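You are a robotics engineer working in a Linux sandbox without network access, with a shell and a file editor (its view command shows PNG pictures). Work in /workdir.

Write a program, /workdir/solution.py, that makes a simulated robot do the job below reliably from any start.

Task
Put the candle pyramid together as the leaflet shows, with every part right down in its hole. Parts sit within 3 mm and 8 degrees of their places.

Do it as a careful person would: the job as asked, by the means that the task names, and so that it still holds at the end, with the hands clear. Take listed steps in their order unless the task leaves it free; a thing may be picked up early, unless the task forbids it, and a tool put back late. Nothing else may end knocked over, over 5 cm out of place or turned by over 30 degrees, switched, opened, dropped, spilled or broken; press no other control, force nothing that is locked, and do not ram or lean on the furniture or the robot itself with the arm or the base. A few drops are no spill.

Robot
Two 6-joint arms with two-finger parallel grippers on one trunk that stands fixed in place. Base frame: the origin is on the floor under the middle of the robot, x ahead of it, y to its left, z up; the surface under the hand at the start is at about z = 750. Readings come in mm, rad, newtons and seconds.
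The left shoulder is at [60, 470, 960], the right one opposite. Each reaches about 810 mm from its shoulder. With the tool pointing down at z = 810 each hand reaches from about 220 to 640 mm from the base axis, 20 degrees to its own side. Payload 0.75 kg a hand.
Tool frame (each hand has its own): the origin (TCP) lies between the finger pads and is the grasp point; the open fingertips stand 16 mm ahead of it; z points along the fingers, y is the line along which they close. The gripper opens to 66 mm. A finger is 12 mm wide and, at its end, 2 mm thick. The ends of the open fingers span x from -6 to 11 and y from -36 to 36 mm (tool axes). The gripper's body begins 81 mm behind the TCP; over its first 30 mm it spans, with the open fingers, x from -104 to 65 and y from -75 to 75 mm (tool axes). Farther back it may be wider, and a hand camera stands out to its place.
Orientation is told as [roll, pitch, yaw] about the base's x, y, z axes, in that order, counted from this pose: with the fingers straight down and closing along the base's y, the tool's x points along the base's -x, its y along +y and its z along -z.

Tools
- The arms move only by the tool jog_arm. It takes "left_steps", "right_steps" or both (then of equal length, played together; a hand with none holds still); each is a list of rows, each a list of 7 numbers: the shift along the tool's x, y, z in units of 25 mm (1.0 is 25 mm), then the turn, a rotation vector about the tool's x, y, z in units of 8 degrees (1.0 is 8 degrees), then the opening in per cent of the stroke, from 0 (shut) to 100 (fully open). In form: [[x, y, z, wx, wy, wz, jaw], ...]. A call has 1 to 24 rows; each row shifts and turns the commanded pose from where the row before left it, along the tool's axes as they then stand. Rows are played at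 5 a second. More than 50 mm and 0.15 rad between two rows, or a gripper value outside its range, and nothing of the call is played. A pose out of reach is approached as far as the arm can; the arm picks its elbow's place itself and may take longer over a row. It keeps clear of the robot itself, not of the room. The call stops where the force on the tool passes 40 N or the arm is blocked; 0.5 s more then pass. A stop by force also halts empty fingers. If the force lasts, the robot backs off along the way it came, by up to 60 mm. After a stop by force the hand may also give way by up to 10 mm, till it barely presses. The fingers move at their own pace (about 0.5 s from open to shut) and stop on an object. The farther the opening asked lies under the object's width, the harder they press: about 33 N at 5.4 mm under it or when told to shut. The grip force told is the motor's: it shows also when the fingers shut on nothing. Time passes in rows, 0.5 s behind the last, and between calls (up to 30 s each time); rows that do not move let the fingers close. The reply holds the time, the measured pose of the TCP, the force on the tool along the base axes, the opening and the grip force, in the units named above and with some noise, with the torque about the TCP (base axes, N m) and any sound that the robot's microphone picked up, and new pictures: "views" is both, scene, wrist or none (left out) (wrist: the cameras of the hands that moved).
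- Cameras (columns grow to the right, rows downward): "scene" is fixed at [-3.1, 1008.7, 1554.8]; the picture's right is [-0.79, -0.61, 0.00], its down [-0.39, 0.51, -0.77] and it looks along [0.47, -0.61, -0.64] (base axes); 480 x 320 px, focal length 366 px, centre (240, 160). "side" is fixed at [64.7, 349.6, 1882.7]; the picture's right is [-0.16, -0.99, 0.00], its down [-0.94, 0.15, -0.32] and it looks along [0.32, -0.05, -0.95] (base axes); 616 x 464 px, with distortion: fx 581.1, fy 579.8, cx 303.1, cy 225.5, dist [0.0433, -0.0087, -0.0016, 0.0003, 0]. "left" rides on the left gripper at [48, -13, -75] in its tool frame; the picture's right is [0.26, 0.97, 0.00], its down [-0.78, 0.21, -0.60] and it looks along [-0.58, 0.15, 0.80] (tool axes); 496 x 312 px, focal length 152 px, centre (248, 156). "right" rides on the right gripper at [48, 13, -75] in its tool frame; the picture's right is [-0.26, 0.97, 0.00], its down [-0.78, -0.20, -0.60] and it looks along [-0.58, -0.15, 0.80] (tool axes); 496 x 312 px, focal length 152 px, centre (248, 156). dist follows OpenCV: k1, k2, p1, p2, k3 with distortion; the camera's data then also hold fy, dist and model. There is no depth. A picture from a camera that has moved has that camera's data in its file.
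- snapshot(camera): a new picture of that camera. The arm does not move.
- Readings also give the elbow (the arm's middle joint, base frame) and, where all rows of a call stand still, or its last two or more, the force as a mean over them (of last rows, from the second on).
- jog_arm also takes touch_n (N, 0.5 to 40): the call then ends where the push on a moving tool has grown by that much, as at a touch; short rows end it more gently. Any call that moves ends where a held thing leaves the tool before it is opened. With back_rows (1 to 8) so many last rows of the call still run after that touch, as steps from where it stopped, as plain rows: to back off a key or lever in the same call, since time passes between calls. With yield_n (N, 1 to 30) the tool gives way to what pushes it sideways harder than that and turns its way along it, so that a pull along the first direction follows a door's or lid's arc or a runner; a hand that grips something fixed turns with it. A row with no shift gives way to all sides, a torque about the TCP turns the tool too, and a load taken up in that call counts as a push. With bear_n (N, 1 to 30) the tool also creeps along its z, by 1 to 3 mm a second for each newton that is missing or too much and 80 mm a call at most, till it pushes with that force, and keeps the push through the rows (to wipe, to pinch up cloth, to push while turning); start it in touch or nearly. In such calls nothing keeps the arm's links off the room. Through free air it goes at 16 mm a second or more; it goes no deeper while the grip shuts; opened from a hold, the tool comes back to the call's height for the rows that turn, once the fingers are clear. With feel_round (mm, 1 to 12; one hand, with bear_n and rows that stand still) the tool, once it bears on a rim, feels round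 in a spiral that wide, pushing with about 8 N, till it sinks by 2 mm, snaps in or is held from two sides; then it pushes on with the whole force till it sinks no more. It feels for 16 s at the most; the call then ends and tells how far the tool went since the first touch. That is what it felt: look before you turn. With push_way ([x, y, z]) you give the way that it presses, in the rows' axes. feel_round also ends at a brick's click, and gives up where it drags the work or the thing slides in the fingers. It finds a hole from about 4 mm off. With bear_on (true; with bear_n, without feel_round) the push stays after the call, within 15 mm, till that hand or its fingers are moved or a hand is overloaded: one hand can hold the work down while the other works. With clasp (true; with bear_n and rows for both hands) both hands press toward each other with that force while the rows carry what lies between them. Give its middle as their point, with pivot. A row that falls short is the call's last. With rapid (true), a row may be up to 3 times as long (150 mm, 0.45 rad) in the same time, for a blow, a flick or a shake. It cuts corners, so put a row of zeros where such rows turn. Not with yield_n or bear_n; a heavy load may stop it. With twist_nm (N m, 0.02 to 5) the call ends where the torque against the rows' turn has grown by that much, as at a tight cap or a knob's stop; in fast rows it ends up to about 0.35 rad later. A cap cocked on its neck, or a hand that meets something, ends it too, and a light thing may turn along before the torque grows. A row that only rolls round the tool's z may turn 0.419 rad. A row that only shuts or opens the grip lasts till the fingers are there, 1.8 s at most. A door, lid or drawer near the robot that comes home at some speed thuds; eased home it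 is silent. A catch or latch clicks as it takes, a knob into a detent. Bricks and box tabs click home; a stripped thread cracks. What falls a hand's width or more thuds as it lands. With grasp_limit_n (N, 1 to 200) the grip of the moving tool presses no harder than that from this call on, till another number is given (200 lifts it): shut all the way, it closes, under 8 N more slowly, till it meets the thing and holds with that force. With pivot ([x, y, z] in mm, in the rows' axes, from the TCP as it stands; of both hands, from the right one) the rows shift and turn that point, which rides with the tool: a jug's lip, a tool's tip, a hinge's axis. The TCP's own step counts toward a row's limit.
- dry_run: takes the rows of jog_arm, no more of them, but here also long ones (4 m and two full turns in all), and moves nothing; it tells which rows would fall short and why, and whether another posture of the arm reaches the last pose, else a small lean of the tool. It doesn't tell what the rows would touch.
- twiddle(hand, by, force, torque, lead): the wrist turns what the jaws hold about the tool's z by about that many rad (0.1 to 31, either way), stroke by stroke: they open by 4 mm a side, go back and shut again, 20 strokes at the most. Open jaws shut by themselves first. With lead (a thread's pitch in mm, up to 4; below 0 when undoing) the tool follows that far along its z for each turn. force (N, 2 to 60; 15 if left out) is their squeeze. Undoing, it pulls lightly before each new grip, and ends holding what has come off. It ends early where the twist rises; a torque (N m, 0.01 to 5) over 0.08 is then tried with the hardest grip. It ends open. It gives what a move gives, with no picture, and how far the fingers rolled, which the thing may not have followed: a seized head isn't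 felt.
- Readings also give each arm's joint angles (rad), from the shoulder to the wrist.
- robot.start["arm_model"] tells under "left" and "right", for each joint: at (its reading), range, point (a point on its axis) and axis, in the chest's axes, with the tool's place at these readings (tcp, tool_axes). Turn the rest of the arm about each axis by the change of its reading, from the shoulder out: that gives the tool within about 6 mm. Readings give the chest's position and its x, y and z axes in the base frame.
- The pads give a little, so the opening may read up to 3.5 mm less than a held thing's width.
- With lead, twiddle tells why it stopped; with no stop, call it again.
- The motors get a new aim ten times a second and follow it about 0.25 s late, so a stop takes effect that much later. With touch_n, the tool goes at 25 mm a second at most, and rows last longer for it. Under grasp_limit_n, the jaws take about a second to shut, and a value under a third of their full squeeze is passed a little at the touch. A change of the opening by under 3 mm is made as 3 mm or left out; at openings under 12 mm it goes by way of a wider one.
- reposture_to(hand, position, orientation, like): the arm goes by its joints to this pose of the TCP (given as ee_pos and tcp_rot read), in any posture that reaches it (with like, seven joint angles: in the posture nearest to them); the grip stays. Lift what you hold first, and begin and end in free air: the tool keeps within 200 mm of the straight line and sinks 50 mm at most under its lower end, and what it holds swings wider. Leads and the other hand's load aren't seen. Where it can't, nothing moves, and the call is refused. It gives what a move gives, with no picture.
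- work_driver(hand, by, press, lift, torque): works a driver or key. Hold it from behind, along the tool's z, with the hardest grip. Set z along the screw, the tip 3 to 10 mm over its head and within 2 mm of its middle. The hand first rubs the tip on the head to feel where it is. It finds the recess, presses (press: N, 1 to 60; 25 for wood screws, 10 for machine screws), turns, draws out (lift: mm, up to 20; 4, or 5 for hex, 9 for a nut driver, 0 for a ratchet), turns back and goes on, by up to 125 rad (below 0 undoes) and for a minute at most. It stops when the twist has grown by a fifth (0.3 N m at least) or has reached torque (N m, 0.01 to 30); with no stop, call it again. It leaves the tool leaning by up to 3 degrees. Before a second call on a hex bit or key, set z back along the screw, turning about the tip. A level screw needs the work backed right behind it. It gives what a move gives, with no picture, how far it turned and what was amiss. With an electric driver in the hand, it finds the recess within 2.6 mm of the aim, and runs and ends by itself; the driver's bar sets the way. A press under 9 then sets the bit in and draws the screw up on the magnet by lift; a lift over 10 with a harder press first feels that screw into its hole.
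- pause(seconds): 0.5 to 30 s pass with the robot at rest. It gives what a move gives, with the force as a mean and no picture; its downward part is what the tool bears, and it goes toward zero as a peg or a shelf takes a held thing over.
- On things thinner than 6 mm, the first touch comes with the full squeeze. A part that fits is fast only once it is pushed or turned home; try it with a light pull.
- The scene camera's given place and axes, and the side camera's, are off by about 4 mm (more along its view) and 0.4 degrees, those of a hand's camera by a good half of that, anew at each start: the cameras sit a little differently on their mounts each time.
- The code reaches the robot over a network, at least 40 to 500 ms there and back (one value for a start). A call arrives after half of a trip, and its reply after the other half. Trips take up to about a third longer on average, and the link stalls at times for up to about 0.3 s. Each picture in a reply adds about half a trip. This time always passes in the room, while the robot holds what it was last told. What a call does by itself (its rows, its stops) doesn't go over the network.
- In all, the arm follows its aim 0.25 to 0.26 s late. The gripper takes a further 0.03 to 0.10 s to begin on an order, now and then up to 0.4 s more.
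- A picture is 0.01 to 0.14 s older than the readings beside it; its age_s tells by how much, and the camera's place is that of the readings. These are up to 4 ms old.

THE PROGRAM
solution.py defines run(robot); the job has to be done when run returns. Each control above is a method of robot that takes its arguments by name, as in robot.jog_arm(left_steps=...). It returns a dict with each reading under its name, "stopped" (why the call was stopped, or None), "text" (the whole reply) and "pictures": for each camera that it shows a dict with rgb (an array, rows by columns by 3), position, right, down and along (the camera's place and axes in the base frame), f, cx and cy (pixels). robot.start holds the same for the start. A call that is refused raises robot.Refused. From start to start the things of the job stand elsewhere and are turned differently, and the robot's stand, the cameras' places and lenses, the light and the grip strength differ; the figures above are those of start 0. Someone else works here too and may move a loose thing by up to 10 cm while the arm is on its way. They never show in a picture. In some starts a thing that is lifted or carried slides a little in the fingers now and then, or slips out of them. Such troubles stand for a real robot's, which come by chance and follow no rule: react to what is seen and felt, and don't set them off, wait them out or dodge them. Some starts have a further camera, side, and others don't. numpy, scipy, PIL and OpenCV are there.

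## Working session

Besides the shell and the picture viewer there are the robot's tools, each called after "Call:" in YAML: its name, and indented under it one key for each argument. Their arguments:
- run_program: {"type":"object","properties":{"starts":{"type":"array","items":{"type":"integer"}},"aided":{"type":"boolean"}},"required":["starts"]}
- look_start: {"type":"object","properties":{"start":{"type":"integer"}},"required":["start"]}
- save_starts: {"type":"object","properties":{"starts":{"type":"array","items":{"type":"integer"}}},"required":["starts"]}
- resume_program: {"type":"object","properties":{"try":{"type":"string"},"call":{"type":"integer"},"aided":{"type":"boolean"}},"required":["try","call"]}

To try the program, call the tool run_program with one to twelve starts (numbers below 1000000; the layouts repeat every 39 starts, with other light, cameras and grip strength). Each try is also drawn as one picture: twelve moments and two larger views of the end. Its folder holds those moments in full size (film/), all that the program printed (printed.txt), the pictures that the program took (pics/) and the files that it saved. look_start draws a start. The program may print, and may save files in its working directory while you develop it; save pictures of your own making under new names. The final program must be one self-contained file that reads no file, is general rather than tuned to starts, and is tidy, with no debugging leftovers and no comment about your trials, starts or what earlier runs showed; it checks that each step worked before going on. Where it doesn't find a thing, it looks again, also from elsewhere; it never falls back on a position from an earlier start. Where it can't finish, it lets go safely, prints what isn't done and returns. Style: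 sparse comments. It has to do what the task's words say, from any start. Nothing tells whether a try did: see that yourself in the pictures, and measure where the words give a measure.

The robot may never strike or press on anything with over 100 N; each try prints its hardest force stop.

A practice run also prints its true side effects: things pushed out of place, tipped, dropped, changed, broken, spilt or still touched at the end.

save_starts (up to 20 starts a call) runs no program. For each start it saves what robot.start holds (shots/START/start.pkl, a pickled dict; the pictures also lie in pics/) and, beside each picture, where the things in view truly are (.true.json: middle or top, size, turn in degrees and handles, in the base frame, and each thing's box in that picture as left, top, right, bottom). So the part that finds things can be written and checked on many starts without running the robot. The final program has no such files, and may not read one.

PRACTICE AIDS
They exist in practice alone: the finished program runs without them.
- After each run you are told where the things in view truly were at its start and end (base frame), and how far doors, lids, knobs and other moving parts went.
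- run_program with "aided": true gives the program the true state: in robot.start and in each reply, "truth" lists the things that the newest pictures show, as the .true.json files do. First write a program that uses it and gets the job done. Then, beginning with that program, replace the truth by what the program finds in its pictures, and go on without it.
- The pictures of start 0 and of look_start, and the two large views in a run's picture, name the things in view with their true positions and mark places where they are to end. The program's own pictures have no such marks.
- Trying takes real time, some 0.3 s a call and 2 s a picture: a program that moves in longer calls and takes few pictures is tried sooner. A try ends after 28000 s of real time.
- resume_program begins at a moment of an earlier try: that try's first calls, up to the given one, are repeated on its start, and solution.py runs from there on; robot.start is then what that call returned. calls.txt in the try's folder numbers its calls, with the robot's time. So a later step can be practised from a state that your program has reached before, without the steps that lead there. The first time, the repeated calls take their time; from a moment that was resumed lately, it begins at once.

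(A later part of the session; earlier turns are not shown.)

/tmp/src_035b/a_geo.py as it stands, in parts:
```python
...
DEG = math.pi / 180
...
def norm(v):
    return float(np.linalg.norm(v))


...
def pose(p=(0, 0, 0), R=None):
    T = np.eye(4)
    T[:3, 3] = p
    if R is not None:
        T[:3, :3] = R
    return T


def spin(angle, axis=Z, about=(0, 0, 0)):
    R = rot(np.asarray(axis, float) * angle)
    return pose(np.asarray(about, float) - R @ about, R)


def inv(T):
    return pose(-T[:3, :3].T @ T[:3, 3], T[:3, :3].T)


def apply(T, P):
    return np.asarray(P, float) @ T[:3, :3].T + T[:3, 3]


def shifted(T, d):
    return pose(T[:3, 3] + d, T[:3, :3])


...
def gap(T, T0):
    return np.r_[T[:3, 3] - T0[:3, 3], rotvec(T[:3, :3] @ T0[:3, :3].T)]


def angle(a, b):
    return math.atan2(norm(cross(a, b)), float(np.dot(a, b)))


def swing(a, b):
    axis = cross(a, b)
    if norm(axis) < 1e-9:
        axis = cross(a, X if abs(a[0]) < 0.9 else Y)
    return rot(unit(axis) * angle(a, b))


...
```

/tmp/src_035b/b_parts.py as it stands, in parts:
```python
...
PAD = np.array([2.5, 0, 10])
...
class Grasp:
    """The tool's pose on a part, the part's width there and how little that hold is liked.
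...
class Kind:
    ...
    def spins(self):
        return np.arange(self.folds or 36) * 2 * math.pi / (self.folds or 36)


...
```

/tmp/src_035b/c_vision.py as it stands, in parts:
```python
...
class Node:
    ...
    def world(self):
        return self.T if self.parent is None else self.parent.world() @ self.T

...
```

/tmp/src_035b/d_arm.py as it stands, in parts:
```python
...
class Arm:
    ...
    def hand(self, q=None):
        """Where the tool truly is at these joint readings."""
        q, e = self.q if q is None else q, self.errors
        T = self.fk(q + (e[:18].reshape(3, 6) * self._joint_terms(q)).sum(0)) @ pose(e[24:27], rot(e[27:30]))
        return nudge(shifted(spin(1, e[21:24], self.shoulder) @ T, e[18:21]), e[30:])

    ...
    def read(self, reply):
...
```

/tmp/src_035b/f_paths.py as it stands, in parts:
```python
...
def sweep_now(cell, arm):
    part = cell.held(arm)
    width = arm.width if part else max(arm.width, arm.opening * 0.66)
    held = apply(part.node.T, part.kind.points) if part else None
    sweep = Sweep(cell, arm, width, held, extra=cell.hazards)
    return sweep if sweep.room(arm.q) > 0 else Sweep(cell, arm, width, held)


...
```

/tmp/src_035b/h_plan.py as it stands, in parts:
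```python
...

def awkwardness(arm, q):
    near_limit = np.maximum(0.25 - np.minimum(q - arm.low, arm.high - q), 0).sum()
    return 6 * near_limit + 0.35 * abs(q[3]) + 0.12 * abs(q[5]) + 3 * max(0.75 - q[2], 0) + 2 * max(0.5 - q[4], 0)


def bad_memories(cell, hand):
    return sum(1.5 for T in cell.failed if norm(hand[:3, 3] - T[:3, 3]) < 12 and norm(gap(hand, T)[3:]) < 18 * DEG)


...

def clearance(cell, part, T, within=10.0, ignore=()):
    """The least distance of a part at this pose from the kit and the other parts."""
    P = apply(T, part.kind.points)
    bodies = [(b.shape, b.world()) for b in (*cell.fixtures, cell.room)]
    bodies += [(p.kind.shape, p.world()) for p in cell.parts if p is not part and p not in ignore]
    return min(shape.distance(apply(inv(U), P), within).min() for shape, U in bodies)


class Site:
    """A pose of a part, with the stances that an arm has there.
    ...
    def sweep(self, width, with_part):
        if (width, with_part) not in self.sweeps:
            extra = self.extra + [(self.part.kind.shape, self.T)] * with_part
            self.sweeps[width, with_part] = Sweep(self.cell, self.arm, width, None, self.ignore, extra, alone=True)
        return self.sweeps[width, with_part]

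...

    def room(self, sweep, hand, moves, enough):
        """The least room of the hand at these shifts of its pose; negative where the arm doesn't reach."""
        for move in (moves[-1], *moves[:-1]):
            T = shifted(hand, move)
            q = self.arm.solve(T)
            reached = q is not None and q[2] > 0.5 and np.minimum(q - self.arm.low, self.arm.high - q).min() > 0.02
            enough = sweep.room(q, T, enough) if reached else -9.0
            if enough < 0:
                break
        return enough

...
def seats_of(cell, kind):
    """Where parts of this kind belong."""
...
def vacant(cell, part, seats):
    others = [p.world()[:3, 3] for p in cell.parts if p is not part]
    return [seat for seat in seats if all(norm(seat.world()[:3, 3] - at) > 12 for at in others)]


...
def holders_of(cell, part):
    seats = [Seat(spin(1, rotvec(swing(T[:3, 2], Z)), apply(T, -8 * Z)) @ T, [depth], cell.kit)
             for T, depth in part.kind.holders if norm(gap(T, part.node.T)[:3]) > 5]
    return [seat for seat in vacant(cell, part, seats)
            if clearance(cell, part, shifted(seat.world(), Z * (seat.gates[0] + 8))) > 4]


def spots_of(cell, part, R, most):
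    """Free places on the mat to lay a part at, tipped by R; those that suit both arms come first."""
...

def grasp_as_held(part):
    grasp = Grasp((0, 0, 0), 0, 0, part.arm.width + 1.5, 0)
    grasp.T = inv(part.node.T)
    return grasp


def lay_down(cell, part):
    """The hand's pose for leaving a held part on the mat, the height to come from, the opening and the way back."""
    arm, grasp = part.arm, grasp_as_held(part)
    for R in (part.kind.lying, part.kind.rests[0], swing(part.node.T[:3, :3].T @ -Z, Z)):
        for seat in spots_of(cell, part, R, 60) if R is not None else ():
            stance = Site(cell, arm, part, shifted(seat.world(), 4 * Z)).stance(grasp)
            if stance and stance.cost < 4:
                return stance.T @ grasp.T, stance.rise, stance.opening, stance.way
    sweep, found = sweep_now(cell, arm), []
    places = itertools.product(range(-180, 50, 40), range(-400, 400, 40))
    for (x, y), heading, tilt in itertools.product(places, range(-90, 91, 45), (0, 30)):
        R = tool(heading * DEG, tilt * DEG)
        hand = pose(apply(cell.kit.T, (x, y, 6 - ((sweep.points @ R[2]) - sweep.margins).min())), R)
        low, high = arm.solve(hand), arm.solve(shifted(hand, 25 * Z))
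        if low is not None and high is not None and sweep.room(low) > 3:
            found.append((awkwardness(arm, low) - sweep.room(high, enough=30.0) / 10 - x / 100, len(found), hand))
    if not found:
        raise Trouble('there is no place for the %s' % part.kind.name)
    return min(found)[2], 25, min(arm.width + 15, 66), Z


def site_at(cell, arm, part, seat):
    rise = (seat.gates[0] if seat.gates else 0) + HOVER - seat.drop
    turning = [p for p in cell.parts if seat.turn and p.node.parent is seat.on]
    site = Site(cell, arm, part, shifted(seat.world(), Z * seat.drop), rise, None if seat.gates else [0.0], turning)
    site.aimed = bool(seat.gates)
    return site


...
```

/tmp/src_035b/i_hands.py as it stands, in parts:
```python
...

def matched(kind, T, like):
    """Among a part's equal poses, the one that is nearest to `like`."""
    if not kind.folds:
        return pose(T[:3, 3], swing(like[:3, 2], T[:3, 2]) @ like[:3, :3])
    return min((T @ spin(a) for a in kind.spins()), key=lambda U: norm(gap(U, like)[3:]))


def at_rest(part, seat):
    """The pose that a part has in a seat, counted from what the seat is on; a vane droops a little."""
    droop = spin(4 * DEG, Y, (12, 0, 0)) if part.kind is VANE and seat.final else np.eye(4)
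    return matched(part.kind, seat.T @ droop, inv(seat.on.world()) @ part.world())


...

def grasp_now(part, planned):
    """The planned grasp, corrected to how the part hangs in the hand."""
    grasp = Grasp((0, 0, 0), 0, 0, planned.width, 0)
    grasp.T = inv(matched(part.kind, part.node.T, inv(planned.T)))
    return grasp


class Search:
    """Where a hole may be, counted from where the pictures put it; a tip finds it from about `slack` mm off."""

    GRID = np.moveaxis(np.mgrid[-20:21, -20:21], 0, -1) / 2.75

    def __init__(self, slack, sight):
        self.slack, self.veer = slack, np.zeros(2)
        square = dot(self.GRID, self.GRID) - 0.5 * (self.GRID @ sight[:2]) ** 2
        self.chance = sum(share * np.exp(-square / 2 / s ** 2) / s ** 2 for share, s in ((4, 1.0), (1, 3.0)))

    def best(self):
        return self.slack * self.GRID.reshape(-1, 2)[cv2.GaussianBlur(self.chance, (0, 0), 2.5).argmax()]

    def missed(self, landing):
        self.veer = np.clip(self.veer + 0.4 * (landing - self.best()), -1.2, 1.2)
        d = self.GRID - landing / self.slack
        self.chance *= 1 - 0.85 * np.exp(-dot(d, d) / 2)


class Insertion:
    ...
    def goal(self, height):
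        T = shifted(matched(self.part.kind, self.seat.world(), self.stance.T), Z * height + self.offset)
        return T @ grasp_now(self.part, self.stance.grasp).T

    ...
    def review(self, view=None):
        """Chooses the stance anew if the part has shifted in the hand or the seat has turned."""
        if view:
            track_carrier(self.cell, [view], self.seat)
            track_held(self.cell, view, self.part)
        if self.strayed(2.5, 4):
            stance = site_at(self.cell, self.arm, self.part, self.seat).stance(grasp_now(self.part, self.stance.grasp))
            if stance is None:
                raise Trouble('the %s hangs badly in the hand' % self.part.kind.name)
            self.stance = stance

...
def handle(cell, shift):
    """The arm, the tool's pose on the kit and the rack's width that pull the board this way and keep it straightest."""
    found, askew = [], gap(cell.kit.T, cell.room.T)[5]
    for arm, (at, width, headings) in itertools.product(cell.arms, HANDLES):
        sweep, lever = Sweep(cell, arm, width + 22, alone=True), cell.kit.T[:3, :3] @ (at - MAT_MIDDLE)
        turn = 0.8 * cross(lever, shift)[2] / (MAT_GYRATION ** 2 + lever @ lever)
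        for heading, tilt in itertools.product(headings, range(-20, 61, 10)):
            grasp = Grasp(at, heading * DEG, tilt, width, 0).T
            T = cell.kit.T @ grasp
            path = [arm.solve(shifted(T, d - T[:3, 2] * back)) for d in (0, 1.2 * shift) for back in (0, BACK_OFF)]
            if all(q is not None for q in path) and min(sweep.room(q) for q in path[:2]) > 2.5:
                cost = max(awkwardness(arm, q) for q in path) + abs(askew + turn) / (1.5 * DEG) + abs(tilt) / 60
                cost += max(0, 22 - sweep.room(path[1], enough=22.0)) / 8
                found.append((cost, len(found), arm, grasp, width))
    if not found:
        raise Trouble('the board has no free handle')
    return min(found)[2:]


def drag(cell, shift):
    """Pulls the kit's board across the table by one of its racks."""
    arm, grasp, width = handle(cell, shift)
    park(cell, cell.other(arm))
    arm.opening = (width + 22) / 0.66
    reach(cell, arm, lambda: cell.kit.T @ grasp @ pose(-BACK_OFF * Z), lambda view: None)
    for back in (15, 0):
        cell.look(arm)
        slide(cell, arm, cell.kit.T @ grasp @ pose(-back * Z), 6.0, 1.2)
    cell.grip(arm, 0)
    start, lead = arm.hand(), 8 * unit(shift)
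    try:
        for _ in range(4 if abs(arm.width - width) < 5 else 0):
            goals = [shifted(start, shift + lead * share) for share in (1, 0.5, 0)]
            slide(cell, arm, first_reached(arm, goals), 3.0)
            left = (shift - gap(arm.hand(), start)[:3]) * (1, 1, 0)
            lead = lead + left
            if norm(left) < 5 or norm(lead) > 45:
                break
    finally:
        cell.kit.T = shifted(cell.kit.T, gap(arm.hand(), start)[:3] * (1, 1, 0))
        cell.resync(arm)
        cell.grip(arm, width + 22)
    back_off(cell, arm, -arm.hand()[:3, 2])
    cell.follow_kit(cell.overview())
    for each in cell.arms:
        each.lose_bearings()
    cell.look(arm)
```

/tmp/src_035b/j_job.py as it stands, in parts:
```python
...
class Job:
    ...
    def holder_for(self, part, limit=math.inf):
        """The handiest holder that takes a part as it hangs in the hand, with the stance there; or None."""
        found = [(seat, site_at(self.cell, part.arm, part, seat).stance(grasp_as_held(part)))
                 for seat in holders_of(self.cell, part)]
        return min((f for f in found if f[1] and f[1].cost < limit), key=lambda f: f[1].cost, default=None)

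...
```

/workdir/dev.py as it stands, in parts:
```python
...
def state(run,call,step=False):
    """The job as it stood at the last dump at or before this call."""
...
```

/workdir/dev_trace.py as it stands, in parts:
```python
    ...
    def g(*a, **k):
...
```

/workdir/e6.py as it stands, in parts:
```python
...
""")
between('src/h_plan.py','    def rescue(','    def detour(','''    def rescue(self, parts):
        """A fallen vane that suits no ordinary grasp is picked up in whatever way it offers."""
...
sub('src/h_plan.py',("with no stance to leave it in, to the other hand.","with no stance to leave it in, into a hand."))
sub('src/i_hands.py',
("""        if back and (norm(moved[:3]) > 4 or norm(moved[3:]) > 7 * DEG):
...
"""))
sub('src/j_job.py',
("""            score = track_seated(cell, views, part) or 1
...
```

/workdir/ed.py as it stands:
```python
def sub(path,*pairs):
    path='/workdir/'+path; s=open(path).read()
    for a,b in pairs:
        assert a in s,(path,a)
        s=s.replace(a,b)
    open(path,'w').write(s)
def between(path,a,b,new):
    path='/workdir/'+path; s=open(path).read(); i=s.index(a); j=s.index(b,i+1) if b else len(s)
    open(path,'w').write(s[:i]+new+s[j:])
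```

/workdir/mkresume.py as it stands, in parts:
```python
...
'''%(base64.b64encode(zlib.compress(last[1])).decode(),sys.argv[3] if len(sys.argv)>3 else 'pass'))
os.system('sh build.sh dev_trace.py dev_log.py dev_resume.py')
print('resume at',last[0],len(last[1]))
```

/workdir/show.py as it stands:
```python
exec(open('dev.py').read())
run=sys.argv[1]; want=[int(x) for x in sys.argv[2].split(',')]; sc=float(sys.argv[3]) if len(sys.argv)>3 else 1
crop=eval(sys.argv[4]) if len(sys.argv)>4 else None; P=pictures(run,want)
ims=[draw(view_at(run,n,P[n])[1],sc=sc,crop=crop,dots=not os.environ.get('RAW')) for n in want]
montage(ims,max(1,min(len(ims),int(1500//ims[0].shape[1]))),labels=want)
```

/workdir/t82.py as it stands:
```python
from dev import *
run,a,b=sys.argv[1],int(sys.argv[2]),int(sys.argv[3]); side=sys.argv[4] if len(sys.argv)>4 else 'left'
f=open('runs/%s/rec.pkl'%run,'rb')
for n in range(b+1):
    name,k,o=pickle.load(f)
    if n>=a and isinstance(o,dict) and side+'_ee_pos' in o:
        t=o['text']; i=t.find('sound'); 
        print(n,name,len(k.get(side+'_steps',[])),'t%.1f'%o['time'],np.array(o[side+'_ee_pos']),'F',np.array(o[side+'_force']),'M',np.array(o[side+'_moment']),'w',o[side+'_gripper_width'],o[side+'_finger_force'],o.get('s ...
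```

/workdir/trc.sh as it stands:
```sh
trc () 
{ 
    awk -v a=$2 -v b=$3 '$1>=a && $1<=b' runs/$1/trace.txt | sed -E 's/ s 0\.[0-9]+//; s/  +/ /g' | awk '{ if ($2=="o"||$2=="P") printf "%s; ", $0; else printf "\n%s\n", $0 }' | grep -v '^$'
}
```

```bash
cd /workdir && cat > t103.py <<'E'
exec(open('dev.py').read())
j=state('035_start141',1257); c=j.cell
sh=np.array([33.3,19.5,0]); arm,g,w=handle(c,sh); print(arm.side,apply(g,PAD),g[:3,2],g[:3,1],w)
print(c.kit.T[:3,3])
E
python t103.py; cat src/d_arm.py | sed -n 1,164p
```

```text
left [-170.4 -135.    13. ] [ 0.    0.17 -0.98] [ 1. -0.  0.] 40.2
[441.88 194.3  762.01]


# ---------------------------------------------------------------- the arms

def finger_shape(side):
    def inner(z):
        return 0.75 + 0.087 * (15 - z)

    mirror, s = np.diag([1.0, side, 1, 1]), Shape(1.5)
    blade = [(x, inner(18) + t, 18) for x in (-2.2, 7.8) for t in (0, 1.4)]
    blade += [(x, y, z) for x, z in ((-26.2, -53.9), (19.5, -39.4)) for y in (inner(z), 26.8)]
    knuckle = [(17.4 + 10 * math.cos(a), -48.8 + 10 * math.sin(a)) for a in np.radians([-70, -25, 15, 50, 85])]
    s.hull(BLACK, apply(mirror, blade))
    s.hull(BLACK, apply(mirror, [(x, y, z) for x, z in knuckle + [(0, -50)] for y in (inner(z), 27)]), edges=False)
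    s.box(BLACK, (-17, 19), (inner(-57), 27), (-90, -52), mirror, edges=False).done()
    s.edges = s.edges[(s.edges[:, 2] > -30) | ((s.edges[:, 2] > -48) & (s.edges[:, 0] < 0))]
    return s


FINGERS = {side: finger_shape(side) for side in (1, -1)}
PALM = Shape().box(OTHER, (-50, 50), (-75, 75), (-150, -81), edges=False).box(
    OTHER, (-104, 66), (-32, 32), (-150, -81), edges=False).box(
    OTHER, (32, 68), (-32, 32), (-90, -58), edges=False).lathe(OTHER, [(42, -235), (42, -150)]).done()
LINK = Shape().lathe(OTHER, [(50, -30), (50, 310)]).done()
# How far each joint rests from its aim after it has turned down, and up; and how far that may differ.
LAG = np.radians([[0.3, 1.6, 0.9, 0.12, 0.14, 0.24], [-0.28, 0.27, 0.12, -0.12, -0.11, -0.2]])
LAG_RANGE = np.radians([0.15, 0.6, 0.35, 0.08, 0.12, 0.12])
WEIGHTS = np.array([[8.0], [8], [8.5]]) / 1000 * (np.arange(6) <= [[1], [2], [5]])
WRIST_SAG = np.radians([0, 0, 0, 0.78, 0.6, 0])
# Spread of the errors learnt from pictures: zero, give and gain of each joint, stand, tool, rest at this posture.
ERRORS = np.r_[np.array([1, 1, 1.2, 2.5, 2, 2.5, 0.01, 0.1, 0.2, 0.5, 0.7, 0.01, 0.4, 0.5, 0.3, 0.3, 0.5, 0.2]) * DEG,
               5, 4, 4, np.full(3, 0.4 * DEG), 1, 1, 2.5, np.full(3, 0.3 * DEG), 1, 1, 1, np.full(3, 0.22 * DEG)]


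class Arm:
    def __init__(self, robot, side):
        self.robot, self.side = robot, side
        model = robot.start['arm_model'][side]
        points, axes, at, ranges = (np.delete(model[k], 2, 0) for k in ('point', 'axis', 'at', 'range'))
        self.signs = np.where([1, 0, 0, 1, 0, 1], np.sign(axes[0, 2]), 1.0)
        self.shoulder = points[1] + robot.start['chest position']
        upper = points[2] - points[1]
        self.upper, self.fore, self.palm = norm(upper), norm(points[4] - points[2]), norm(model['tcp'] - points[4])
        self.crook = math.atan2((rot(-Z * at[0] * self.signs[0]) @ upper)[0], upper[2]) - at[1]
        self.low, self.high = ranges[:, 0] + 0.08, ranges[:, 1] - 0.08
        self.low[4] = 0.2
        self.lag = LAG.copy()
        self.errors, self.doubt = np.zeros(len(ERRORS)), np.diag(ERRORS ** 2)
        self.q, self.opening, self.node, self.body = None, 100.0, None, None
        self.read(robot.start)
        self.aim, self.in_step = self.q.copy(), False
        self.mount = inv(self.fk(self.q)) @ camera_pose(robot.start['pictures'][side])

    def frames(self, q):
        waist = rot(Z * q[0])
        fore = waist @ rot(Y * (q[1] + q[2]))
        rolled = fore @ rot(Z * q[3])
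        R = rolled @ rot(Y * q[4]) @ rot(Z * q[5])
        elbow = self.shoulder + waist @ (math.sin(q[1] + self.crook), 0, math.cos(q[1] + self.crook)) * self.upper
        wrist = elbow + fore[:, 2] * self.fore
        return (pose(wrist + R[:, 2] * self.palm, R), np.array([self.shoulder] * 2 + [elbow] + [wrist] * 3),
                np.array([Z, waist[:, 1], waist[:, 1], fore[:, 2], rolled[:, 1], R[:, 2]]))

    def fk(self, q):
        return self.frames(q)[0]

    def jacobian(self, q, point=(0, 0, 0)):
        T, points, axes = self.frames(q)
        return np.vstack([cross(axes, apply(T, point) - points).T, axes.T])

    def ik(self, T):
        w = T[:3, 3] - T[:3, 2] * self.palm - self.shoulder
        d, a, b = norm(w), self.upper, self.fore
        if not 100 < d < a + b - 0.5:
            return None
        down, q0 = math.atan2(math.hypot(w[0], w[1]), w[2]), math.atan2(w[1], w[0])
        q1 = down - math.acos((a * a + d * d - b * b) / (2 * a * d)) - self.crook
        pitch = down + math.acos((b * b + d * d - a * a) / (2 * b * d))
        R = (rot(Z * q0) @ rot(Y * pitch)).T @ T[:3, :3]
        return np.array([q0, q1, pitch - q1, math.atan2(R[1, 2], R[0, 2]), math.acos(np.clip(R[2, 2], -1, 1)),
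                         math.atan2(R[2, 1], -R[2, 0])])

    def allows(self, q):
        return q is not None and (q > self.low).all() and (q < self.high).all()

    def weight(self, q):
        """Rough torque of the arm's own weight at each joint, in N m."""
        T, points, axes = self.frames(q)
        middles = np.vstack([(points[1:3] + 2 * points[2:4]) / 3, points[3] + 75 * T[:3, 2]])
        return (WEIGHTS * dot(middles[:, None] - points, cross(axes, Z))).sum(0)

    def lags(self, q):
        weight = self.weight(q)
        load = np.r_[1, np.clip(weight[1:3] / (6.5, 4.2), (0.3, 0.6), 2), 1, 1, 1]
        return self.lag * load + WRIST_SAG * weight

    def _joint_terms(self, q):
        return np.array([np.ones(6), self.weight(q), q - (0, 0.3, 1.3, 0, 1, 0)])

    def hand(self, q=None):
        """Where the tool truly is at these joint readings."""
        q, e = self.q if q is None else q, self.errors
        T = self.fk(q + (e[:18].reshape(3, 6) * self._joint_terms(q)).sum(0)) @ pose(e[24:27], rot(e[27:30]))
        return nudge(shifted(spin(1, e[21:24], self.shoulder) @ T, e[18:21]), e[30:])

    def error_rates(self):
        T, J = self.fk(self.q), self.jacobian(self.q)
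        stand = np.eye(6)
        stand[:3, 3:] = cross(np.eye(3), T[:3, 3] - self.shoulder).T
        return np.hstack([*(J * t for t in self._joint_terms(self.q)), stand, np.kron(np.eye(2), T[:3, :3]), np.eye(6)])

    def belief(self):
        H = self.error_rates()
        return self.hand(), H @ self.doubt @ H.T + spread(0.12, 0.03)

    def learn(self, T, cov):
        """Takes in the tool's pose and its covariance after a fit that began from belief()."""
        mean, before = self.belief()
        gain = self.doubt @ self.error_rates().T @ np.linalg.inv(before)
        self.errors = self.errors + gain @ gap(T, mean)
        self.doubt = self.doubt - gain @ (before - cov) @ gain.T
        self.errors[30:] += gap(T, self.hand())

    def lose_bearings(self):
        self.doubt[18:24, 18:24] += spread(3, (0.05, 0.05, 0.6))

    def solve(self, T):
        """Joint readings at which the tool truly stands at T, or None."""
        aim = T
        for _ in range(4):
            q = self.ik(aim)
            if q is None:
                return None
            miss = gap(T, self.hand(q))
            if norm(miss[:3]) < 0.03:
                break
            aim = nudge(aim, miss)
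        return q if self.allows(q) else None

    def read(self, reply):
        q = np.delete(reply[self.side + '_joint angles'], 2) * self.signs
        roll, pitch, yaw = reply[self.side + '_tcp_rot']
        T = pose(reply[self.side + '_ee_pos'], rot(Z * yaw) @ rot(Y * pitch) @ rot(X * roll) @ np.diag([-1.0, 1, -1]))
        weights = np.array([8, 8, 8, 1500, 1500, 1500.0])
        J = self.jacobian(q) * weights[:, None]
        q = q + np.linalg.solve(J.T @ J + 2500 ** 2 * np.eye(6), J.T @ (weights * gap(T, self.fk(q))))
        if self.q is not None:
            keep = np.where(np.arange(len(ERRORS)) < 30, 1, math.exp(-norm(q - self.q) / 0.8))
            self.errors = self.errors * keep
            self.doubt = self.doubt * np.outer(keep, keep) + np.diag((1 - keep ** 2) * ERRORS ** 2)
        self.q, self.width, self.reply = q, reply[self.side + '_gripper_width'], reply

    def links(self, q=None):
        _, points, _ = self.frames(self.q if q is None else q)
        return [pose(a, swing(Z, b - a)) for a, b in (points[1:3], points[2:4])]


def camera_pose(picture):
    U, _, V = np.linalg.svd(np.c_[picture['right'], picture['down'], picture['along']])
    return pose(picture['position'], U @ V)


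def finger_nodes(hand, width):
    return [Node(pose((0, side * width / 2, 0)), hand, shape) for side, shape in FINGERS.items()]
```

```bash
cd /workdir && python t82.py 035_start141 786 854 | awk '$2=="jog_arm"' | grep -E " (3[0-9]\.[0-9]) None" | cut -c1-150;  python t82.py 035_start141 786 854 right| awk '$2=="jog_arm"' | grep -E " (3[0-9]\.[0-9]) None" | cut -c1-150; echo; python t82.py 035_start140 1573 1613 | awk '$2=="jog_arm"' | grep -E " (3[0-9]\.[0-9]) None" | cut -c1-150; sed -n 60,200p src/e_cell.py
```

```text
803 jog_arm 3 t1261.9 [356.1 101.8 783. ] F [-2.3  0.7 -0.3] M [-0.06 -0.47  0.05] w 39.9 33.0 None []
804 jog_arm 23 t1267.3 [324.9  92.9 783.2] F [8.9 4.7 1.1] M [ 0.11  0.31 -0.5 ] w 40.3 32.6 None []
805 jog_arm 19 t1271.9 [324.9  92.1 783. ] F [11.8  7.8 -0.2] M [ 0.15  0.18 -0.53] w 40.7 32.6 None []
825 jog_arm 3 t1301.6 [417.5 398.8 783.6] F [-0.2  0.5  0.7] M [-0.07  0.12 -0.02] w 29.8 33.4 None []
826 jog_arm 17 t1305.8 [388.1 392.2 784. ] F [ 8.3  6.4 -0.2] M [ 0.06 -0.3   0.41] w 29.8 32.6 None []
827 jog_arm 11 t1308.7 [380.4 387.  784.1] F [5.  8.2 0. ] M [ 0.02 -0.22  0.55] w 29.8 32.9 None []
828 jog_arm 8 t1311.1 [380.6 387.1 784.1] F [-0.9 10.3  1.5] M [-0.06 -0.13  0.44] w 29.8 33.2 None []
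846 jog_arm 3 t1340.2 [310.9 -25.2 783.7] F [-1.6 -0.8 -0.5] M [ 0.22 -0.06 -0.04] w 29.8 33.0 None []
847 jog_arm 20 t1345.1 [276.7 -49.6 784.4] F [ 5.9  7.8 -0.8] M [-0.1  -0.05 -0.13] w 30.0 33.1 None []
848 jog_arm 8 t1347.4 [275.3 -50.6 784.5] F [6.8 7.4 1.1] M [-0.04 -0.05 -0.2 ] w 30.0 32.8 None []

1585 jog_arm 3 t2537.5 [283.9  -4.3 784.1] F [-0.1  0.6 -0.7] M [-0.3  -0.14  0.04] w 29.9 30.1 None []
1587 jog_arm 19 t2546.7 [305.   -7.6 783.4] F [-11.7  -3.8  -0.1] M [-0.01  0.06  0.35] w 30.8 30.3 None []
1603 jog_arm 3 t2567.7 [304.   -7.6 785.4] F [ 0.8 -1.8  1.7] M [0.4  0.   0.05] w 29.9 30.2 None []
1605 jog_arm 21 t2576.4 [332.8 -10.  784.7] F [-6.2 -2.7 -1.1] M [0.09 0.07 0.36] w 30.5 30.0 None []
class Cell:
    def __init__(self, robot):
        self.robot, self.parts, self.hazards, self.failed, self.mats = robot, [], [], [], {}
        self.left, self.right = self.arms = Arm(robot, 'left'), Arm(robot, 'right')
        self.kit, self.room = Node(np.eye(4), None, KIT), Node(np.eye(4), None, ROOM)
        self.base = Node(np.eye(4), self.kit, BASE)
        self.fixtures = [self.kit, self.base]
        self.stand = Node(pose(robot.start['chest position']), None, STAND)
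        self.fixed = {name: Node(camera_pose(p)) for name, p in robot.start['pictures'].items()
                      if name not in ('left', 'right')}

    def other(self, arm):
        return self.right if arm is self.left else self.left

    def held(self, arm):
        return next((part for part in self.parts if part.arm is arm), None)

    def riders(self, part):
        return [p for p in self.parts if p.node.parent is part.node]

    def forget(self, part):
        for rider in self.riders(part):
            rider.rest(rider.world(), rider.cov, self.kit)
        self.parts = [p for p in self.parts if p is not part]

    def call(self, name, **arguments):
        try:
            reply = getattr(self.robot, name)(**arguments)
        except self.robot.Refused as error:
            self.left.in_step = self.right.in_step = False
            raise Trouble('refused: %s' % error)
        if 'left_ee_pos' in reply:
            for arm in self.arms:
                arm.read(reply)
        return reply

    def play(self, arm, aims, **options):
        """Sends a row for each aim, given as joint angles. Tells whether all were played."""
        rows, T, ahead = [], arm.fk(arm.aim), list(aims)
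        while ahead:
            step = inv(T) @ arm.fk(ahead[0])
            shift, turn = step[:3, 3], rotvec(step[:3, :3])
            if norm(shift) > 48 or norm(turn) > 0.14 or np.abs(ahead[0] - arm.aim).max() > 0.15:
                ahead.insert(0, (arm.aim + ahead[0]) / 2)
            else:
                rows.append([*(shift / 25).tolist(), *(turn / (8 * DEG)).tolist(), arm.opening])
                T, arm.aim = arm.fk(ahead[0]), ahead.pop(0)
        for k in range(0, len(rows), 24):
            reply = self.call('jog_arm', **{arm.side + '_steps': rows[k:k + 24]}, **options)
            arm.in_step = not reply['stopped'] and 'out of reach' not in reply['text']
            if self.held(arm) and arm.width < 1.2:
                raise Lost(self.held(arm))
            if not arm.in_step:
                return False
        return True

    def resync(self, arm):
        """Sets the commanded pose, which is unknown at first and after a stop, to where the arm rests."""
        aim = arm.q - arm.lags(arm.q).mean(0)
        T = arm.fk(aim)
        R = T[:3, :3] @ np.diag([-1.0, 1, -1])
        turn = [math.atan2(R[2, 1], R[2, 2]), -math.asin(R[2, 0]), math.atan2(R[1, 0], R[0, 0])]
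        self.call('reposture_to', hand=arm.side, position=T[:3, 3].tolist(), orientation=turn,
                  like=np.insert(aim * arm.signs, 2, 0).tolist())
        arm.aim, arm.in_step = aim, True

    def follow(self, arm, path, **options):
        """Takes the joints through these readings, leading each by its friction, and leaves them slack there."""
        if not arm.in_step:
            self.resync(arm)
        aims, last, way = [], arm.q, np.zeros(6)
        for q in path:
            moving = np.abs(q - last) > 0.05 * DEG
            way, last = np.where(moving, np.sign(q - last), way), np.where(moving, q, last)
            down, up = arm.lags(q)
            aims.append(q - (down + up) / 2 + way * (down - up) / 2)
        far = np.abs(path[-1] - arm.q) > 1.5 * DEG
        done = self.play(arm, aims + [aims[-1], path[-1] - (down + up) / 2], **options)
        if done and np.abs(arm.q - path[-1]).max() < 1.2 * DEG:
            arm.lag += 0.15 * np.array([way < 0, way > 0]) * far * (arm.q - path[-1])
            arm.lag = np.clip(arm.lag, LAG - LAG_RANGE, LAG + LAG_RANGE)
        return done

    def settle(self, arm, goal, tolerance, point, loose=np.zeros(3)):
        """Frees the sticking joints with short kicks till a point on the tool is in place; `loose` matters less."""
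        J, extra = arm.jacobian(goal, point), np.zeros(6)
        J = np.vstack([(np.eye(3) - 0.75 * np.outer(loose, loose)) @ J[:3], 35 * J[3:]])
        choices = [np.array(c, bool) for c in itertools.product((0, 1), repeat=6) if 0 < sum(c) <= 5]
        for _ in range(8):
            miss = goal - arm.q
            if norm(J[:3] @ miss) < tolerance and norm(J[3:] @ miss) < max(tolerance / 2, 0.4):
                return
            best = min(choices, key=lambda chosen: self._remainder(J, miss, chosen)[1] ** 2 + 0.07 * chosen.sum()
                       + ((J * chosen * 0.06 * DEG) ** 2).sum())
            step = self._remainder(J, miss, best)[0]
            down, up = arm.lags(arm.q)
            rest, way = arm.q - (down + up) / 2, np.sign(step)
            kick, before = way * ((down - up) / 2 + extra) + step, arm.q
            if not self.play(arm, [rest + kick, rest + kick, rest + step]):
                raise Trouble('the %s arm is held up' % arm.side)
            extra = np.where(best, np.where((arm.q - before) * way < 0.3 * np.abs(step), extra + 0.08 * DEG, 0), extra)

    @staticmethod
    def _remainder(J, miss, chosen):
        step = np.zeros(6)
        A = J[:, chosen]
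        step[chosen] = np.linalg.solve(A.T @ A + 100 * np.eye(chosen.sum()), A.T @ J @ miss)
        return step, norm(J @ (miss - step))

    def grip(self, arm, width, **options):
        arm.opening = float(np.clip(width / 0.66, 0, 100))
        self.call('jog_arm', **{arm.side + '_steps': [[0] * 6 + [arm.opening]] * 3}, **options)

    def mat(self, name, picture):
        if name not in self.mats:
            colour = mat_colour(picture['rgb'])
            if colour is None:
                return next(iter(self.mats.values()), np.array([85.0, 115, 85]))
            self.mats[name] = colour
        return self.mats[name]

    def calibrate(self):
        """Finds how each hand camera sits, from its view of the fingers at several openings."""
        cameras, views = [Node(arm.mount, Node(np.eye(4))) for arm in self.arms], ([], [])
        for opening in (22, 55, 100):
            rows = [[0] * 6 + [opening]] * 4
            pictures = self.call('jog_arm', left_steps=rows, right_steps=rows, views='wrist')['pictures']
            for arm, camera, seen in zip(self.arms, cameras, views):
                picture, fingers = pictures[arm.side], finger_nodes(camera.parent, arm.width)
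                seen.append(View(picture, camera, self.mat(arm.side, picture), fingers, camera.parent))
        for arm, camera, seen in zip(self.arms, cameras, views):
            fingers = [b for view in seen for b in view.bodies]
            align(seen, fingers, camera, spread(2.5, 0.1))
            fit(seen, fingers, {camera: (arm.mount, spread(2.5, 0.12))}, ROUGH[1:] + FINE)
            arm.mount = camera.T

    def stage(self):
        """Fresh nodes for the hands as they stand, and all that a camera may see."""
        bodies = [*self.fixtures, self.room, self.stand]
        for arm in self.arms:
            arm.node = Node(arm.hand())
```

```bash
cd /workdir && python - <<'E'
from ed import *
sub('src/i_hands.py',
("""                cost += max(0, 22 - sweep.room(path[1], enough=22.0)) / 8
""","""                cost += max(0, 22 - sweep.room(path[1], enough=22.0)) / 8 + bad_memories(cell, T)
"""),
("""        for _ in range(4 if abs(arm.width - width) < 5 else 0):""","""        for _ in range(5 if abs(arm.width - width) < 5 else 0):"""),
("""            if norm(left) < 5 or norm(lead) > 45:
                break
    finally:
        cell.kit.T = shifted(cell.kit.T, gap(arm.hand(), start)[:3] * (1, 1, 0))
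""","""            if norm(left) < 5 or norm(lead) > 90 or norm(arm.reply[arm.side + '_force']) > 24:
                break
    finally:
        moved = gap(arm.hand(), start)[:3] * (1, 1, 0)
        cell.kit.T = shifted(cell.kit.T, moved)
        cell.failed += [start] * (norm(moved) < 0.3 * norm(shift))
"""),
("""            stance = site_at(self.cell, self.arm, self.part, self.seat).stance(grasp_now(self.part, self.stance.grasp))
""","""            stance = site_at(self.cell, self.arm, self.part, self.seat).as_held(self.stance.grasp)
"""))
between('src/i_hands.py','def grasp_now(','class Search:','')
sub('src/i_hands.py',("grasp_now(self.part, self.stance.grasp)","grasp_as_held(self.part, self.stance.grasp)"))
between('src/h_plan.py','def grasp_as_held(','    sweep, found = sweep_now(cell, arm), []','''def lay_down(cell, part):
    """The hand's pose for leaving a held part on the mat, the height to come from, the opening and the way back."""
    arm, kind = part.arm, part.kind
    spots = spots_of(cell, part, kind.rests[:2][-1] if kind.lying is None else kind.lying, 40)
    for raised, seat in itertools.product(np.radians([0, 20, 40, 60]), spots):
        T = seat.world() @ spin(-raised, Y)
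        T = shifted(T, Z * (cell.kit.T[2, 3] + 5 - apply(T, kind.points)[:, 2].min()))
        stance = Site(cell, arm, part, T).as_held()
        if stance and stance.cost < 6:
            return stance.T @ inv(part.node.T), stance.rise, stance.opening, stance.way
''')
sub('src/h_plan.py',
("""def clearance(cell,""",'''def grasp_as_held(part, planned=None, back=0.0):
    """The grasp as the part really hangs in the hand, or that with the hand drawn back a little."""
    grasp = Grasp((0, 0, 0), 0, 0, planned.width if planned else part.arm.width + 1.5, 0)
    grasp.T = inv(matched(part.kind, part.node.T, inv(planned.T)) if planned else part.node.T) @ pose(-Z * back)
    return grasp


def clearance(cell,'''),
("""    def room(self, sweep, hand,""",'''    def as_held(self, planned=None):
        """The stance for a held part; if it hangs deep in the hand, the fingertips may just touch something."""
        return self.stance(grasp_as_held(self.part, planned)) or self.stance(grasp_as_held(self.part, planned, 3.0))

    def room(self, sweep, hand,'''),
("""def awkwardness(arm, q):""",'''def matched(kind, T, like):
    """Among a part's equal poses, the one that is nearest to `like`."""
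    if not kind.folds:
        return pose(T[:3, 3], swing(like[:3, 2], T[:3, 2]) @ like[:3, :3])
    return min((T @ spin(a) for a in kind.spins()), key=lambda U: norm(gap(U, like)[3:]))


def awkwardness(arm, q):'''))
between('src/i_hands.py','def matched(','def at_rest(','')
sub('src/j_job.py',("""        found = [(seat, site_at(self.cell, part.arm, part, seat).stance(grasp_as_held(part)))
                 for seat in holders_of(self.cell, part)]
""","""        found = [(seat, site_at(self.cell, part.arm, part, seat).as_held()) for seat in holders_of(self.cell, part)]
"""))
sub('dev_trace.py',("grasp_now(","grasp_as_held("))
E
grep -n "grasp_now" -r src dev*.py t59.py
cat > t104.py <<'E'
exec(open('dev.py').read())
for run,n in eval(sys.argv[1]):
    j=state(run,n); c=j.cell; p=next(p for p in c.parts if p.arm); arm=p.arm; g=grasp_as_held(p)
    print(run,n,p.kind.name,arm.side,'pad at',apply(g.T,PAD),'z',g.T[:3,2],'w',arm.width)
    for seat in vacant(c,p,seats_of(c,p.kind))[:3]+holders_of(c,p)[:3]:
        st=site_at(c,arm,p,seat).as_held(); print(' seat',seat.final,seat.T[:3,3],st and (round(st.cost,1),st.opening))
    t=time.time(); hand,rise,op,way=lay_down(c,p); T=hand@p.node.T
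    print(' lay',(inv(c.kit.T)@T)[:3,3],'tilt',angle(T[:3,2],Z)/DEG,'tool',180-angle(hand[:3,2],Z)/DEG,rise,op,round(time.time()-t,1))
E
python t104.py "[('035_start135',731),('035_start137',1081),('035_start135',165),('035_start135',50),('035_start135',80),('035_start135',110),('035_start135',425),('035_start135',465),('035_start140',1295)]"
```

```text
035_start135 731 hub shaft left pad at [ -0.98   1.1  155.99] z [ 0.35 -0.36 -0.87] w 13.7
 seat True [ 0.   0.  38.7] (np.float64(1.4), 35.2)
 seat False [  64.5 -175.1   -0.5] (np.float64(1.3), 35.2)
 lay [116.05 -93.    10.95] tilt 78.00101572261426 tool 48.04260161801804 10.0 35.2 1.2
035_start137 1081 vane left pad at [ 1.98 -0.03  8.11] z [ 0.48  0.   -0.87] w 3.2
 seat True [ 22.35   0.   146.2 ] None
 seat True [ 11.18  19.36 146.2 ] None
 seat True [-22.35   0.   146.2 ] None
 seat False [-185.3   254.51   16.21] (np.float64(1.9), 24.7)
 seat False [-95.7  254.51  16.21] (np.float64(1.8), 24.7)
 seat False [-185.   -314.71   16.21] (np.float64(1.6), 24.7)
 lay [-140.9  -198.09   20.48] tilt 26.97944608707188 tool 29.784689017786093 10.0 24.7 0.9
035_start135 165 post left pad at [  0.08   0.01 118.77] z [ 0.33 -0.07 -0.94] w 15.1
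 seat True [48.  48.   4.8] (np.float64(0.0), 36.6)
 seat True [-48.   48.    4.8] (np.float64(0.0), 36.6)
 seat True [-48.  -48.    4.8] (np.float64(0.0), 36.6)
 seat False [-165.   170.     4.6] (np.float64(0.0), 36.6)
 lay [ -10.   -200.      8.75] tilt 70.0024682831534 tool 53.35680517309663 10.0 36.6 1.7
035_start135 50 snow disc left pad at [ 0.09 -0.16 39.48] z [ 0.    0.01 -1.  ] w 14.8
 seat True [0.  0.  6.7] (np.float64(0.5), 36.3)
 seat False [-170.2 -135.     0. ] (np.float64(0.5), 36.3)
 lay [ -72.24 -164.48    5.47] tilt 21.003259471671363 tool 21.110792133278864 10.0 36.3 1.7
035_start135 80 fir left pad at [ 0.18 -0.34 35.69] z [ 0.13 -0.15 -0.98] w 20.6
 seat True [34.   0.  19.3] (np.float64(0.0), 42.1)
 seat True [-34.    0.   19.3] (np.float64(0.0), 42.1)
 seat False [-192.8   37.2   -0.6] (np.float64(0.2), 42.1)
 seat False [-192.8   -6.8   -0.6] (np.float64(0.0), 42.1)
 lay [ -54.5  -174.72   10.91] tilt 61.00325946267639 tool 54.25803620092893 10.0 42.1 2.0Traceback (most recent call last):
  File "/workdir/t104.py", line 3, in <module>
    j=state(run,n); c=j.cell; p=next(p for p in c.parts if p.arm); arm=p.arm; g=grasp_as_held(p)
                                ~~~~^^^^^^^^^^^^^^^^^^^^^^^^^^^^^
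StopIteration
```

```bash
cd /workdir && . ./trc.sh; trc 035_start140 900 1100 | cut -c1-150
```

```text
900 seated vane [-0.3,0,-1.7] t 3.9
900 == take vane l [-185,-315,15] tilt 4 g [4,12] 10 tool 10 c 2.5 t 1473 wall 1927 110 base [-1.6,0.5]
909 ! replan
909 == take vane l [-185,-321,16] tilt 8 g [4,12] 20 tool 15 c 1.6 t 1499 wall 1949 114 base [-1.6,0.5]
922 taken w 3.1 [0.3,-0.2,0.9,1.1,0.4,-1.2]
922 -- leave final [16,13,183] tool 20 c 1.9
929 o [0.1,0.5,30.7] t 0.4; 932 o [1,-0.2,19.2] t 0.9; 937 o [-0.4,-0.1,19.5] t 0.7; 939 P [0.7,0,10.8] t 0.7; 
940 STUCK [1.5,-1.1,10.9]
941 P [-0.1,-0.1,11.2] t 1.1 off [0.4,0]; 946 o [1,-0.4,17.5] t 0.3 off [-0.5,0]; 951 o [0.1,-0.4,18] t 1.4 off [-0.5,0]; 953 P [0.2,-0.4,14.5] t 1.6 
```

```bash
cd /workdir && cat trc.sh; awk '$1>=939 && $1<=1130' runs/035_start140/trace.txt | cut -c1-100 | tr '\n' ';' | fold -w 4000; echo; cat t83.py
```

```text
trc () 
{ 
    awk -v a=$2 -v b=$3 '$1>=a && $1<=b' runs/$1/trace.txt | sed -E 's/ s 0\.[0-9]+//; s/  +/ /g' | awk '{ if ($2=="o"||$2=="P") printf "%s; ", $0; else printf "\n%s\n", $0 }' | grep -v '^$'
}
939  P [0.7,0,10.8] t 0.7 s 0.86;940  STUCK [1.5,-1.1,10.9];941  P [-0.1,-0.1,11.2] t 1.1 s 0.84 off [0.4,0];946  o [1,-0.4,17.5] t 0.3 s 0.82 off [-0.5,0];951  o [0.1,-0.4,18] t 1.4 s 0.89 off [-0.5,0];953  P [0.2,-0.4,14.5] t 1.6 s 0.87 off [-0.5,0];956  o [0.8,0.4,17] t 0.4 s 0.85 off [-0.5,0.6];959  o [0.3,0,18.6] t 0.4 s 0.83 off [-0.5,0.6];961  P [0.2,0.1,14.6] t 0.2 s 0.84 off [-0.5,0.6];971  o [0.8,-0.1,18.3] t 0.8 s 0.85 off [-0.2,-0.1];980  o [1,-0.7,18.5] t 1 s 0.79 off [-0.2,-0.1];984  o [0.2,0.2,18.4] t 0.7 s 0.84 off [-0.2,-0.1];986  P [0.7,-0.3,14.8] t 0.4 s 0.82 off [-0.2,-0.1];996  o [0.4,-0.1,17.2] t 0.7 s 0.83 off [-1,0.1];998  P [0.5,-0.5,15.2] t 0.5 s 0.83 off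 [-1,0.1];1003  o [0.5,0.4,16.8] t 0.5 s 0.86 off [-0.3,0.9];1012  o [-0.3,0.7,17.3] t 0.4 s 0.9 off [-0.3,0.9];1021  o [0.5,-0.1,17.7] t 1.1 s 0.85 off [-0.3,0.9];1023  P [0.6,-0.1,15.2] t 0.9 s 0.8 off [-0.3,0.9];1033  o [0.9,-0.7,17.5] t 0.9 s 0.83 off [-1.3,0.4];1042  o [0.8,0,17.8] t 0.9 s 0.85 off [-1.3,0.4];1045  o [-0.2,-0.3,17] t 0.9 s 0.81 off [-1.3,0.4];1047  P [0.5,-0.7,15.5] t 0.8 s 0.78 off [-1.3,0.4];1054  o [0,0.8,18.2] t 1.1 s 0.79 off [-0.3,-0.6];1063  o [-1,-0.7,18.1] t 1.3 s 0.83 off [-0.3,-0.6];1070  o [0.5,0,18.4] t 1.1 s 0.85 off [-0.3,-0.6];1072  P [0.4,0,15.7] t 0.9 s 0.84 off [-0.3,-0.6];1075  o [1.1,-0.1,16.8] t 0.5 s 0.88 off [-1.2,1];1077  o [-0.1,-0.1,17.5] t 0.4 s 0.84 off [-1.2,1];1079  P [0,-0.3,15.9] t 0.4 s 0.82 off [-1.2,1];1087  o [0.7,-0.2,17.4] t 1 s 0.85 off [0.7,0.8];1090  o [0.5,0.1,17.4] t 0.8 s 0.75 off [0.7,0.8];1092  P [0.9,-0.4,15.4] t 0.8 s 0.82 off [0.7,0.8];1095  o [0.4,0,17.6] t 0.7 s 0.8 off [-0.1,1.3];1097  P [0,0.2,15.6] t 0.6 s 0.83 off [-0.1,1.3];1101  o [0.5,0,18.1] t 0.9 s 0.8 off [-0.3,-1.3];1103  P [0.3,0.3,15.8] t 0.4 s 0.75 off [-0.3,-1.3];1112  o [0,0.4,16.6] t 1.3 s 0.81 off [0.3,0.6];1114  P [-0.2,0.3,15.9] t 1.4 s 0.8 off [0.3,0.6];1118  o [0.3,0.3,18.5] t 1.2 s 0.81 off [1.1,-1];1120  P [0.8,0.1,15.2] t 1.2 s 0.81 off [1.1,-1];1125  o [-0.1,0.2,17] t 1 s 0.8 off [-1.8,-1.1];1127  P [0.6,0.4,15.5] t 1 s 0.83 off [-1.8,-1.1];
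from dev import *
run,a,b,names=sys.argv[1],int(sys.argv[2]),int(sys.argv[3]),sys.argv[4].split(',')
f=open('runs/%s/rec.pkl'%run,'rb'); last=None
for n in range(b+1):
    name,k,o=pickle.load(f)
    if n>=a and isinstance(o,dict):
        s=' | '.join('%s %s y%s t%s'%(t['name'][:8],np.round(t['centre'],1).tolist(),t.get('yaw'),t.get('tilt')) for t in o.get('truth') or [] if any(x in t['name'] for x in names))
        if s and s!=last: print(n,name[:4],s)
        last=s or last
```

```bash
cd /workdir && python t83.py 035_start140 895 1130 hub,vane | cut -c1-260 | awk 'NR%3==1' | head -30; python show.py 035_start140 "937,939,953,998,1079,1127" 2 "(130,20,380,200)"
```

```text
895 snap hub shaf [523.0, 241.0, 887.0] y-85.0 t0 | wooden v [457.0, 270.0, 946.0] y155.0 t4 | wooden v [587.0, 211.0, 946.0] y-25.0 t4 | wooden v [327.0, -121.0, 767.0] y5.0 t6
898 jog_ hub shaf [523.0, 241.0, 887.0] y-85.0 t0 | wooden v [457.0, 270.0, 946.0] y155.0 t4 | wooden v [587.0, 210.0, 946.0] y-25.0 t4 | wooden v [327.0, -122.0, 767.0] y4.0 t7
940 jog_ hub shaf [523.0, 240.0, 887.0] y-85.0 t0 | wooden v [459.0, 270.0, 947.0] y155.0 t3 | wooden v [589.0, 210.0, 945.0] y-25.0 t4 | wooden v [327.0, -122.0, 767.0] y4.0 t7
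954 jog_ hub shaf [523.0, 240.0, 887.0] y-85.0 t0 | wooden v [458.0, 271.0, 946.0] y155.0 t4 | wooden v [587.0, 210.0, 946.0] y-25.0 t4 | wooden v [327.0, -122.0, 767.0] y4.0 t7
962 jog_ hub shaf [523.0, 240.0, 887.0] y-86.0 t0 | wooden v [458.0, 271.0, 946.0] y154.0 t4 | wooden v [587.0, 209.0, 946.0] y-26.0 t4 | wooden v [327.0, -122.0, 767.0] y4.0 t7
987 jog_ hub shaf [523.0, 240.0, 887.0] y-86.0 t0 | wooden v [458.0, 271.0, 946.0] y154.0 t4 | wooden v [587.0, 210.0, 946.0] y-26.0 t4 | wooden v [327.0, -122.0, 767.0] y4.0 t7
1022 jog_ hub shaf [524.0, 240.0, 887.0] y-86.0 t1 | wooden v [460.0, 271.0, 947.0] y154.0 t3 | wooden v [589.0, 209.0, 945.0] y-26.0 t4 | wooden v [327.0, -122.0, 767.0] y4.0 t7
1046 jog_ hub shaf [523.0, 241.0, 887.0] y-86.0 t1 | wooden v [459.0, 272.0, 946.0] y154.0 t4 | wooden v [588.0, 210.0, 946.0] y-26.0 t4 | wooden v [327.0, -122.0, 767.0] y4.0 t7
1071 jog_ hub shaf [524.0, 240.0, 887.0] y-86.0 t1 | wooden v [460.0, 272.0, 947.0] y154.0 t3 | wooden v [589.0, 209.0, 945.0] y-26.0 t4 | wooden v [327.0, -122.0, 767.0] y4.0 t7
1078 jog_ hub shaf [524.0, 240.0, 887.0] y-86.0 t1 | wooden v [460.0, 272.0, 947.0] y154.0 t3 | wooden v [589.0, 209.0, 945.0] y-26.0 t4 | wooden v [327.0, -122.0, 767.0] y4.0 t7
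1092 snap hub shaf [524.0, 240.0, 887.0] y-86.0 t1 | wooden v [460.0, 272.0, 946.0] y154.0 t4 | wooden v [588.0, 209.0, 946.0] y-26.0 t4 | wooden v [327.0, -122.0, 767.0] y4.0 t7
1097 snap hub shaf [524.0, 240.0, 887.0] y-87.0 t1 | wooden v [460.0, 272.0, 947.0] y153.0 t3 | wooden v [588.0, 209.0, 945.0] y-27.0 t4 | wooden v [327.0, -122.0, 767.0] y4.0 t7
1104 jog_ hub shaf [524.0, 241.0, 887.0] y-86.0 t0 | wooden v [460.0, 272.0, 946.0] y154.0 t4 | wooden v [588.0, 209.0, 946.0] y-26.0 t4 | wooden v [327.0, -122.0, 767.0] y4.0 t7
1115 jog_ hub shaf [524.0, 241.0, 887.0] y-87.0 t0 | wooden v [460.0, 272.0, 946.0] y153.0 t4 | wooden v [587.0, 209.0, 946.0] y-27.0 t4 | wooden v [327.0, -122.0, 767.0] y4.0 t7
1121 jog_ hub shaf [524.0, 241.0, 887.0] y-86.0 t0 | wooden v [460.0, 272.0, 946.0] y154.0 t4 | wooden v [588.0, 209.0, 946.0] y-26.0 t4 | wooden v [327.0, -122.0, 767.0] y4.0 t7
1128 jog_ hub shaf [524.0, 241.0, 887.0] y-87.0 t0 | wooden v [460.0, 272.0, 946.0] y153.0 t4 | wooden v [588.0, 209.0, 946.0] y-27.0 t4 | wooden v [327.0, -122.0, 767.0] y4.0 t7
```

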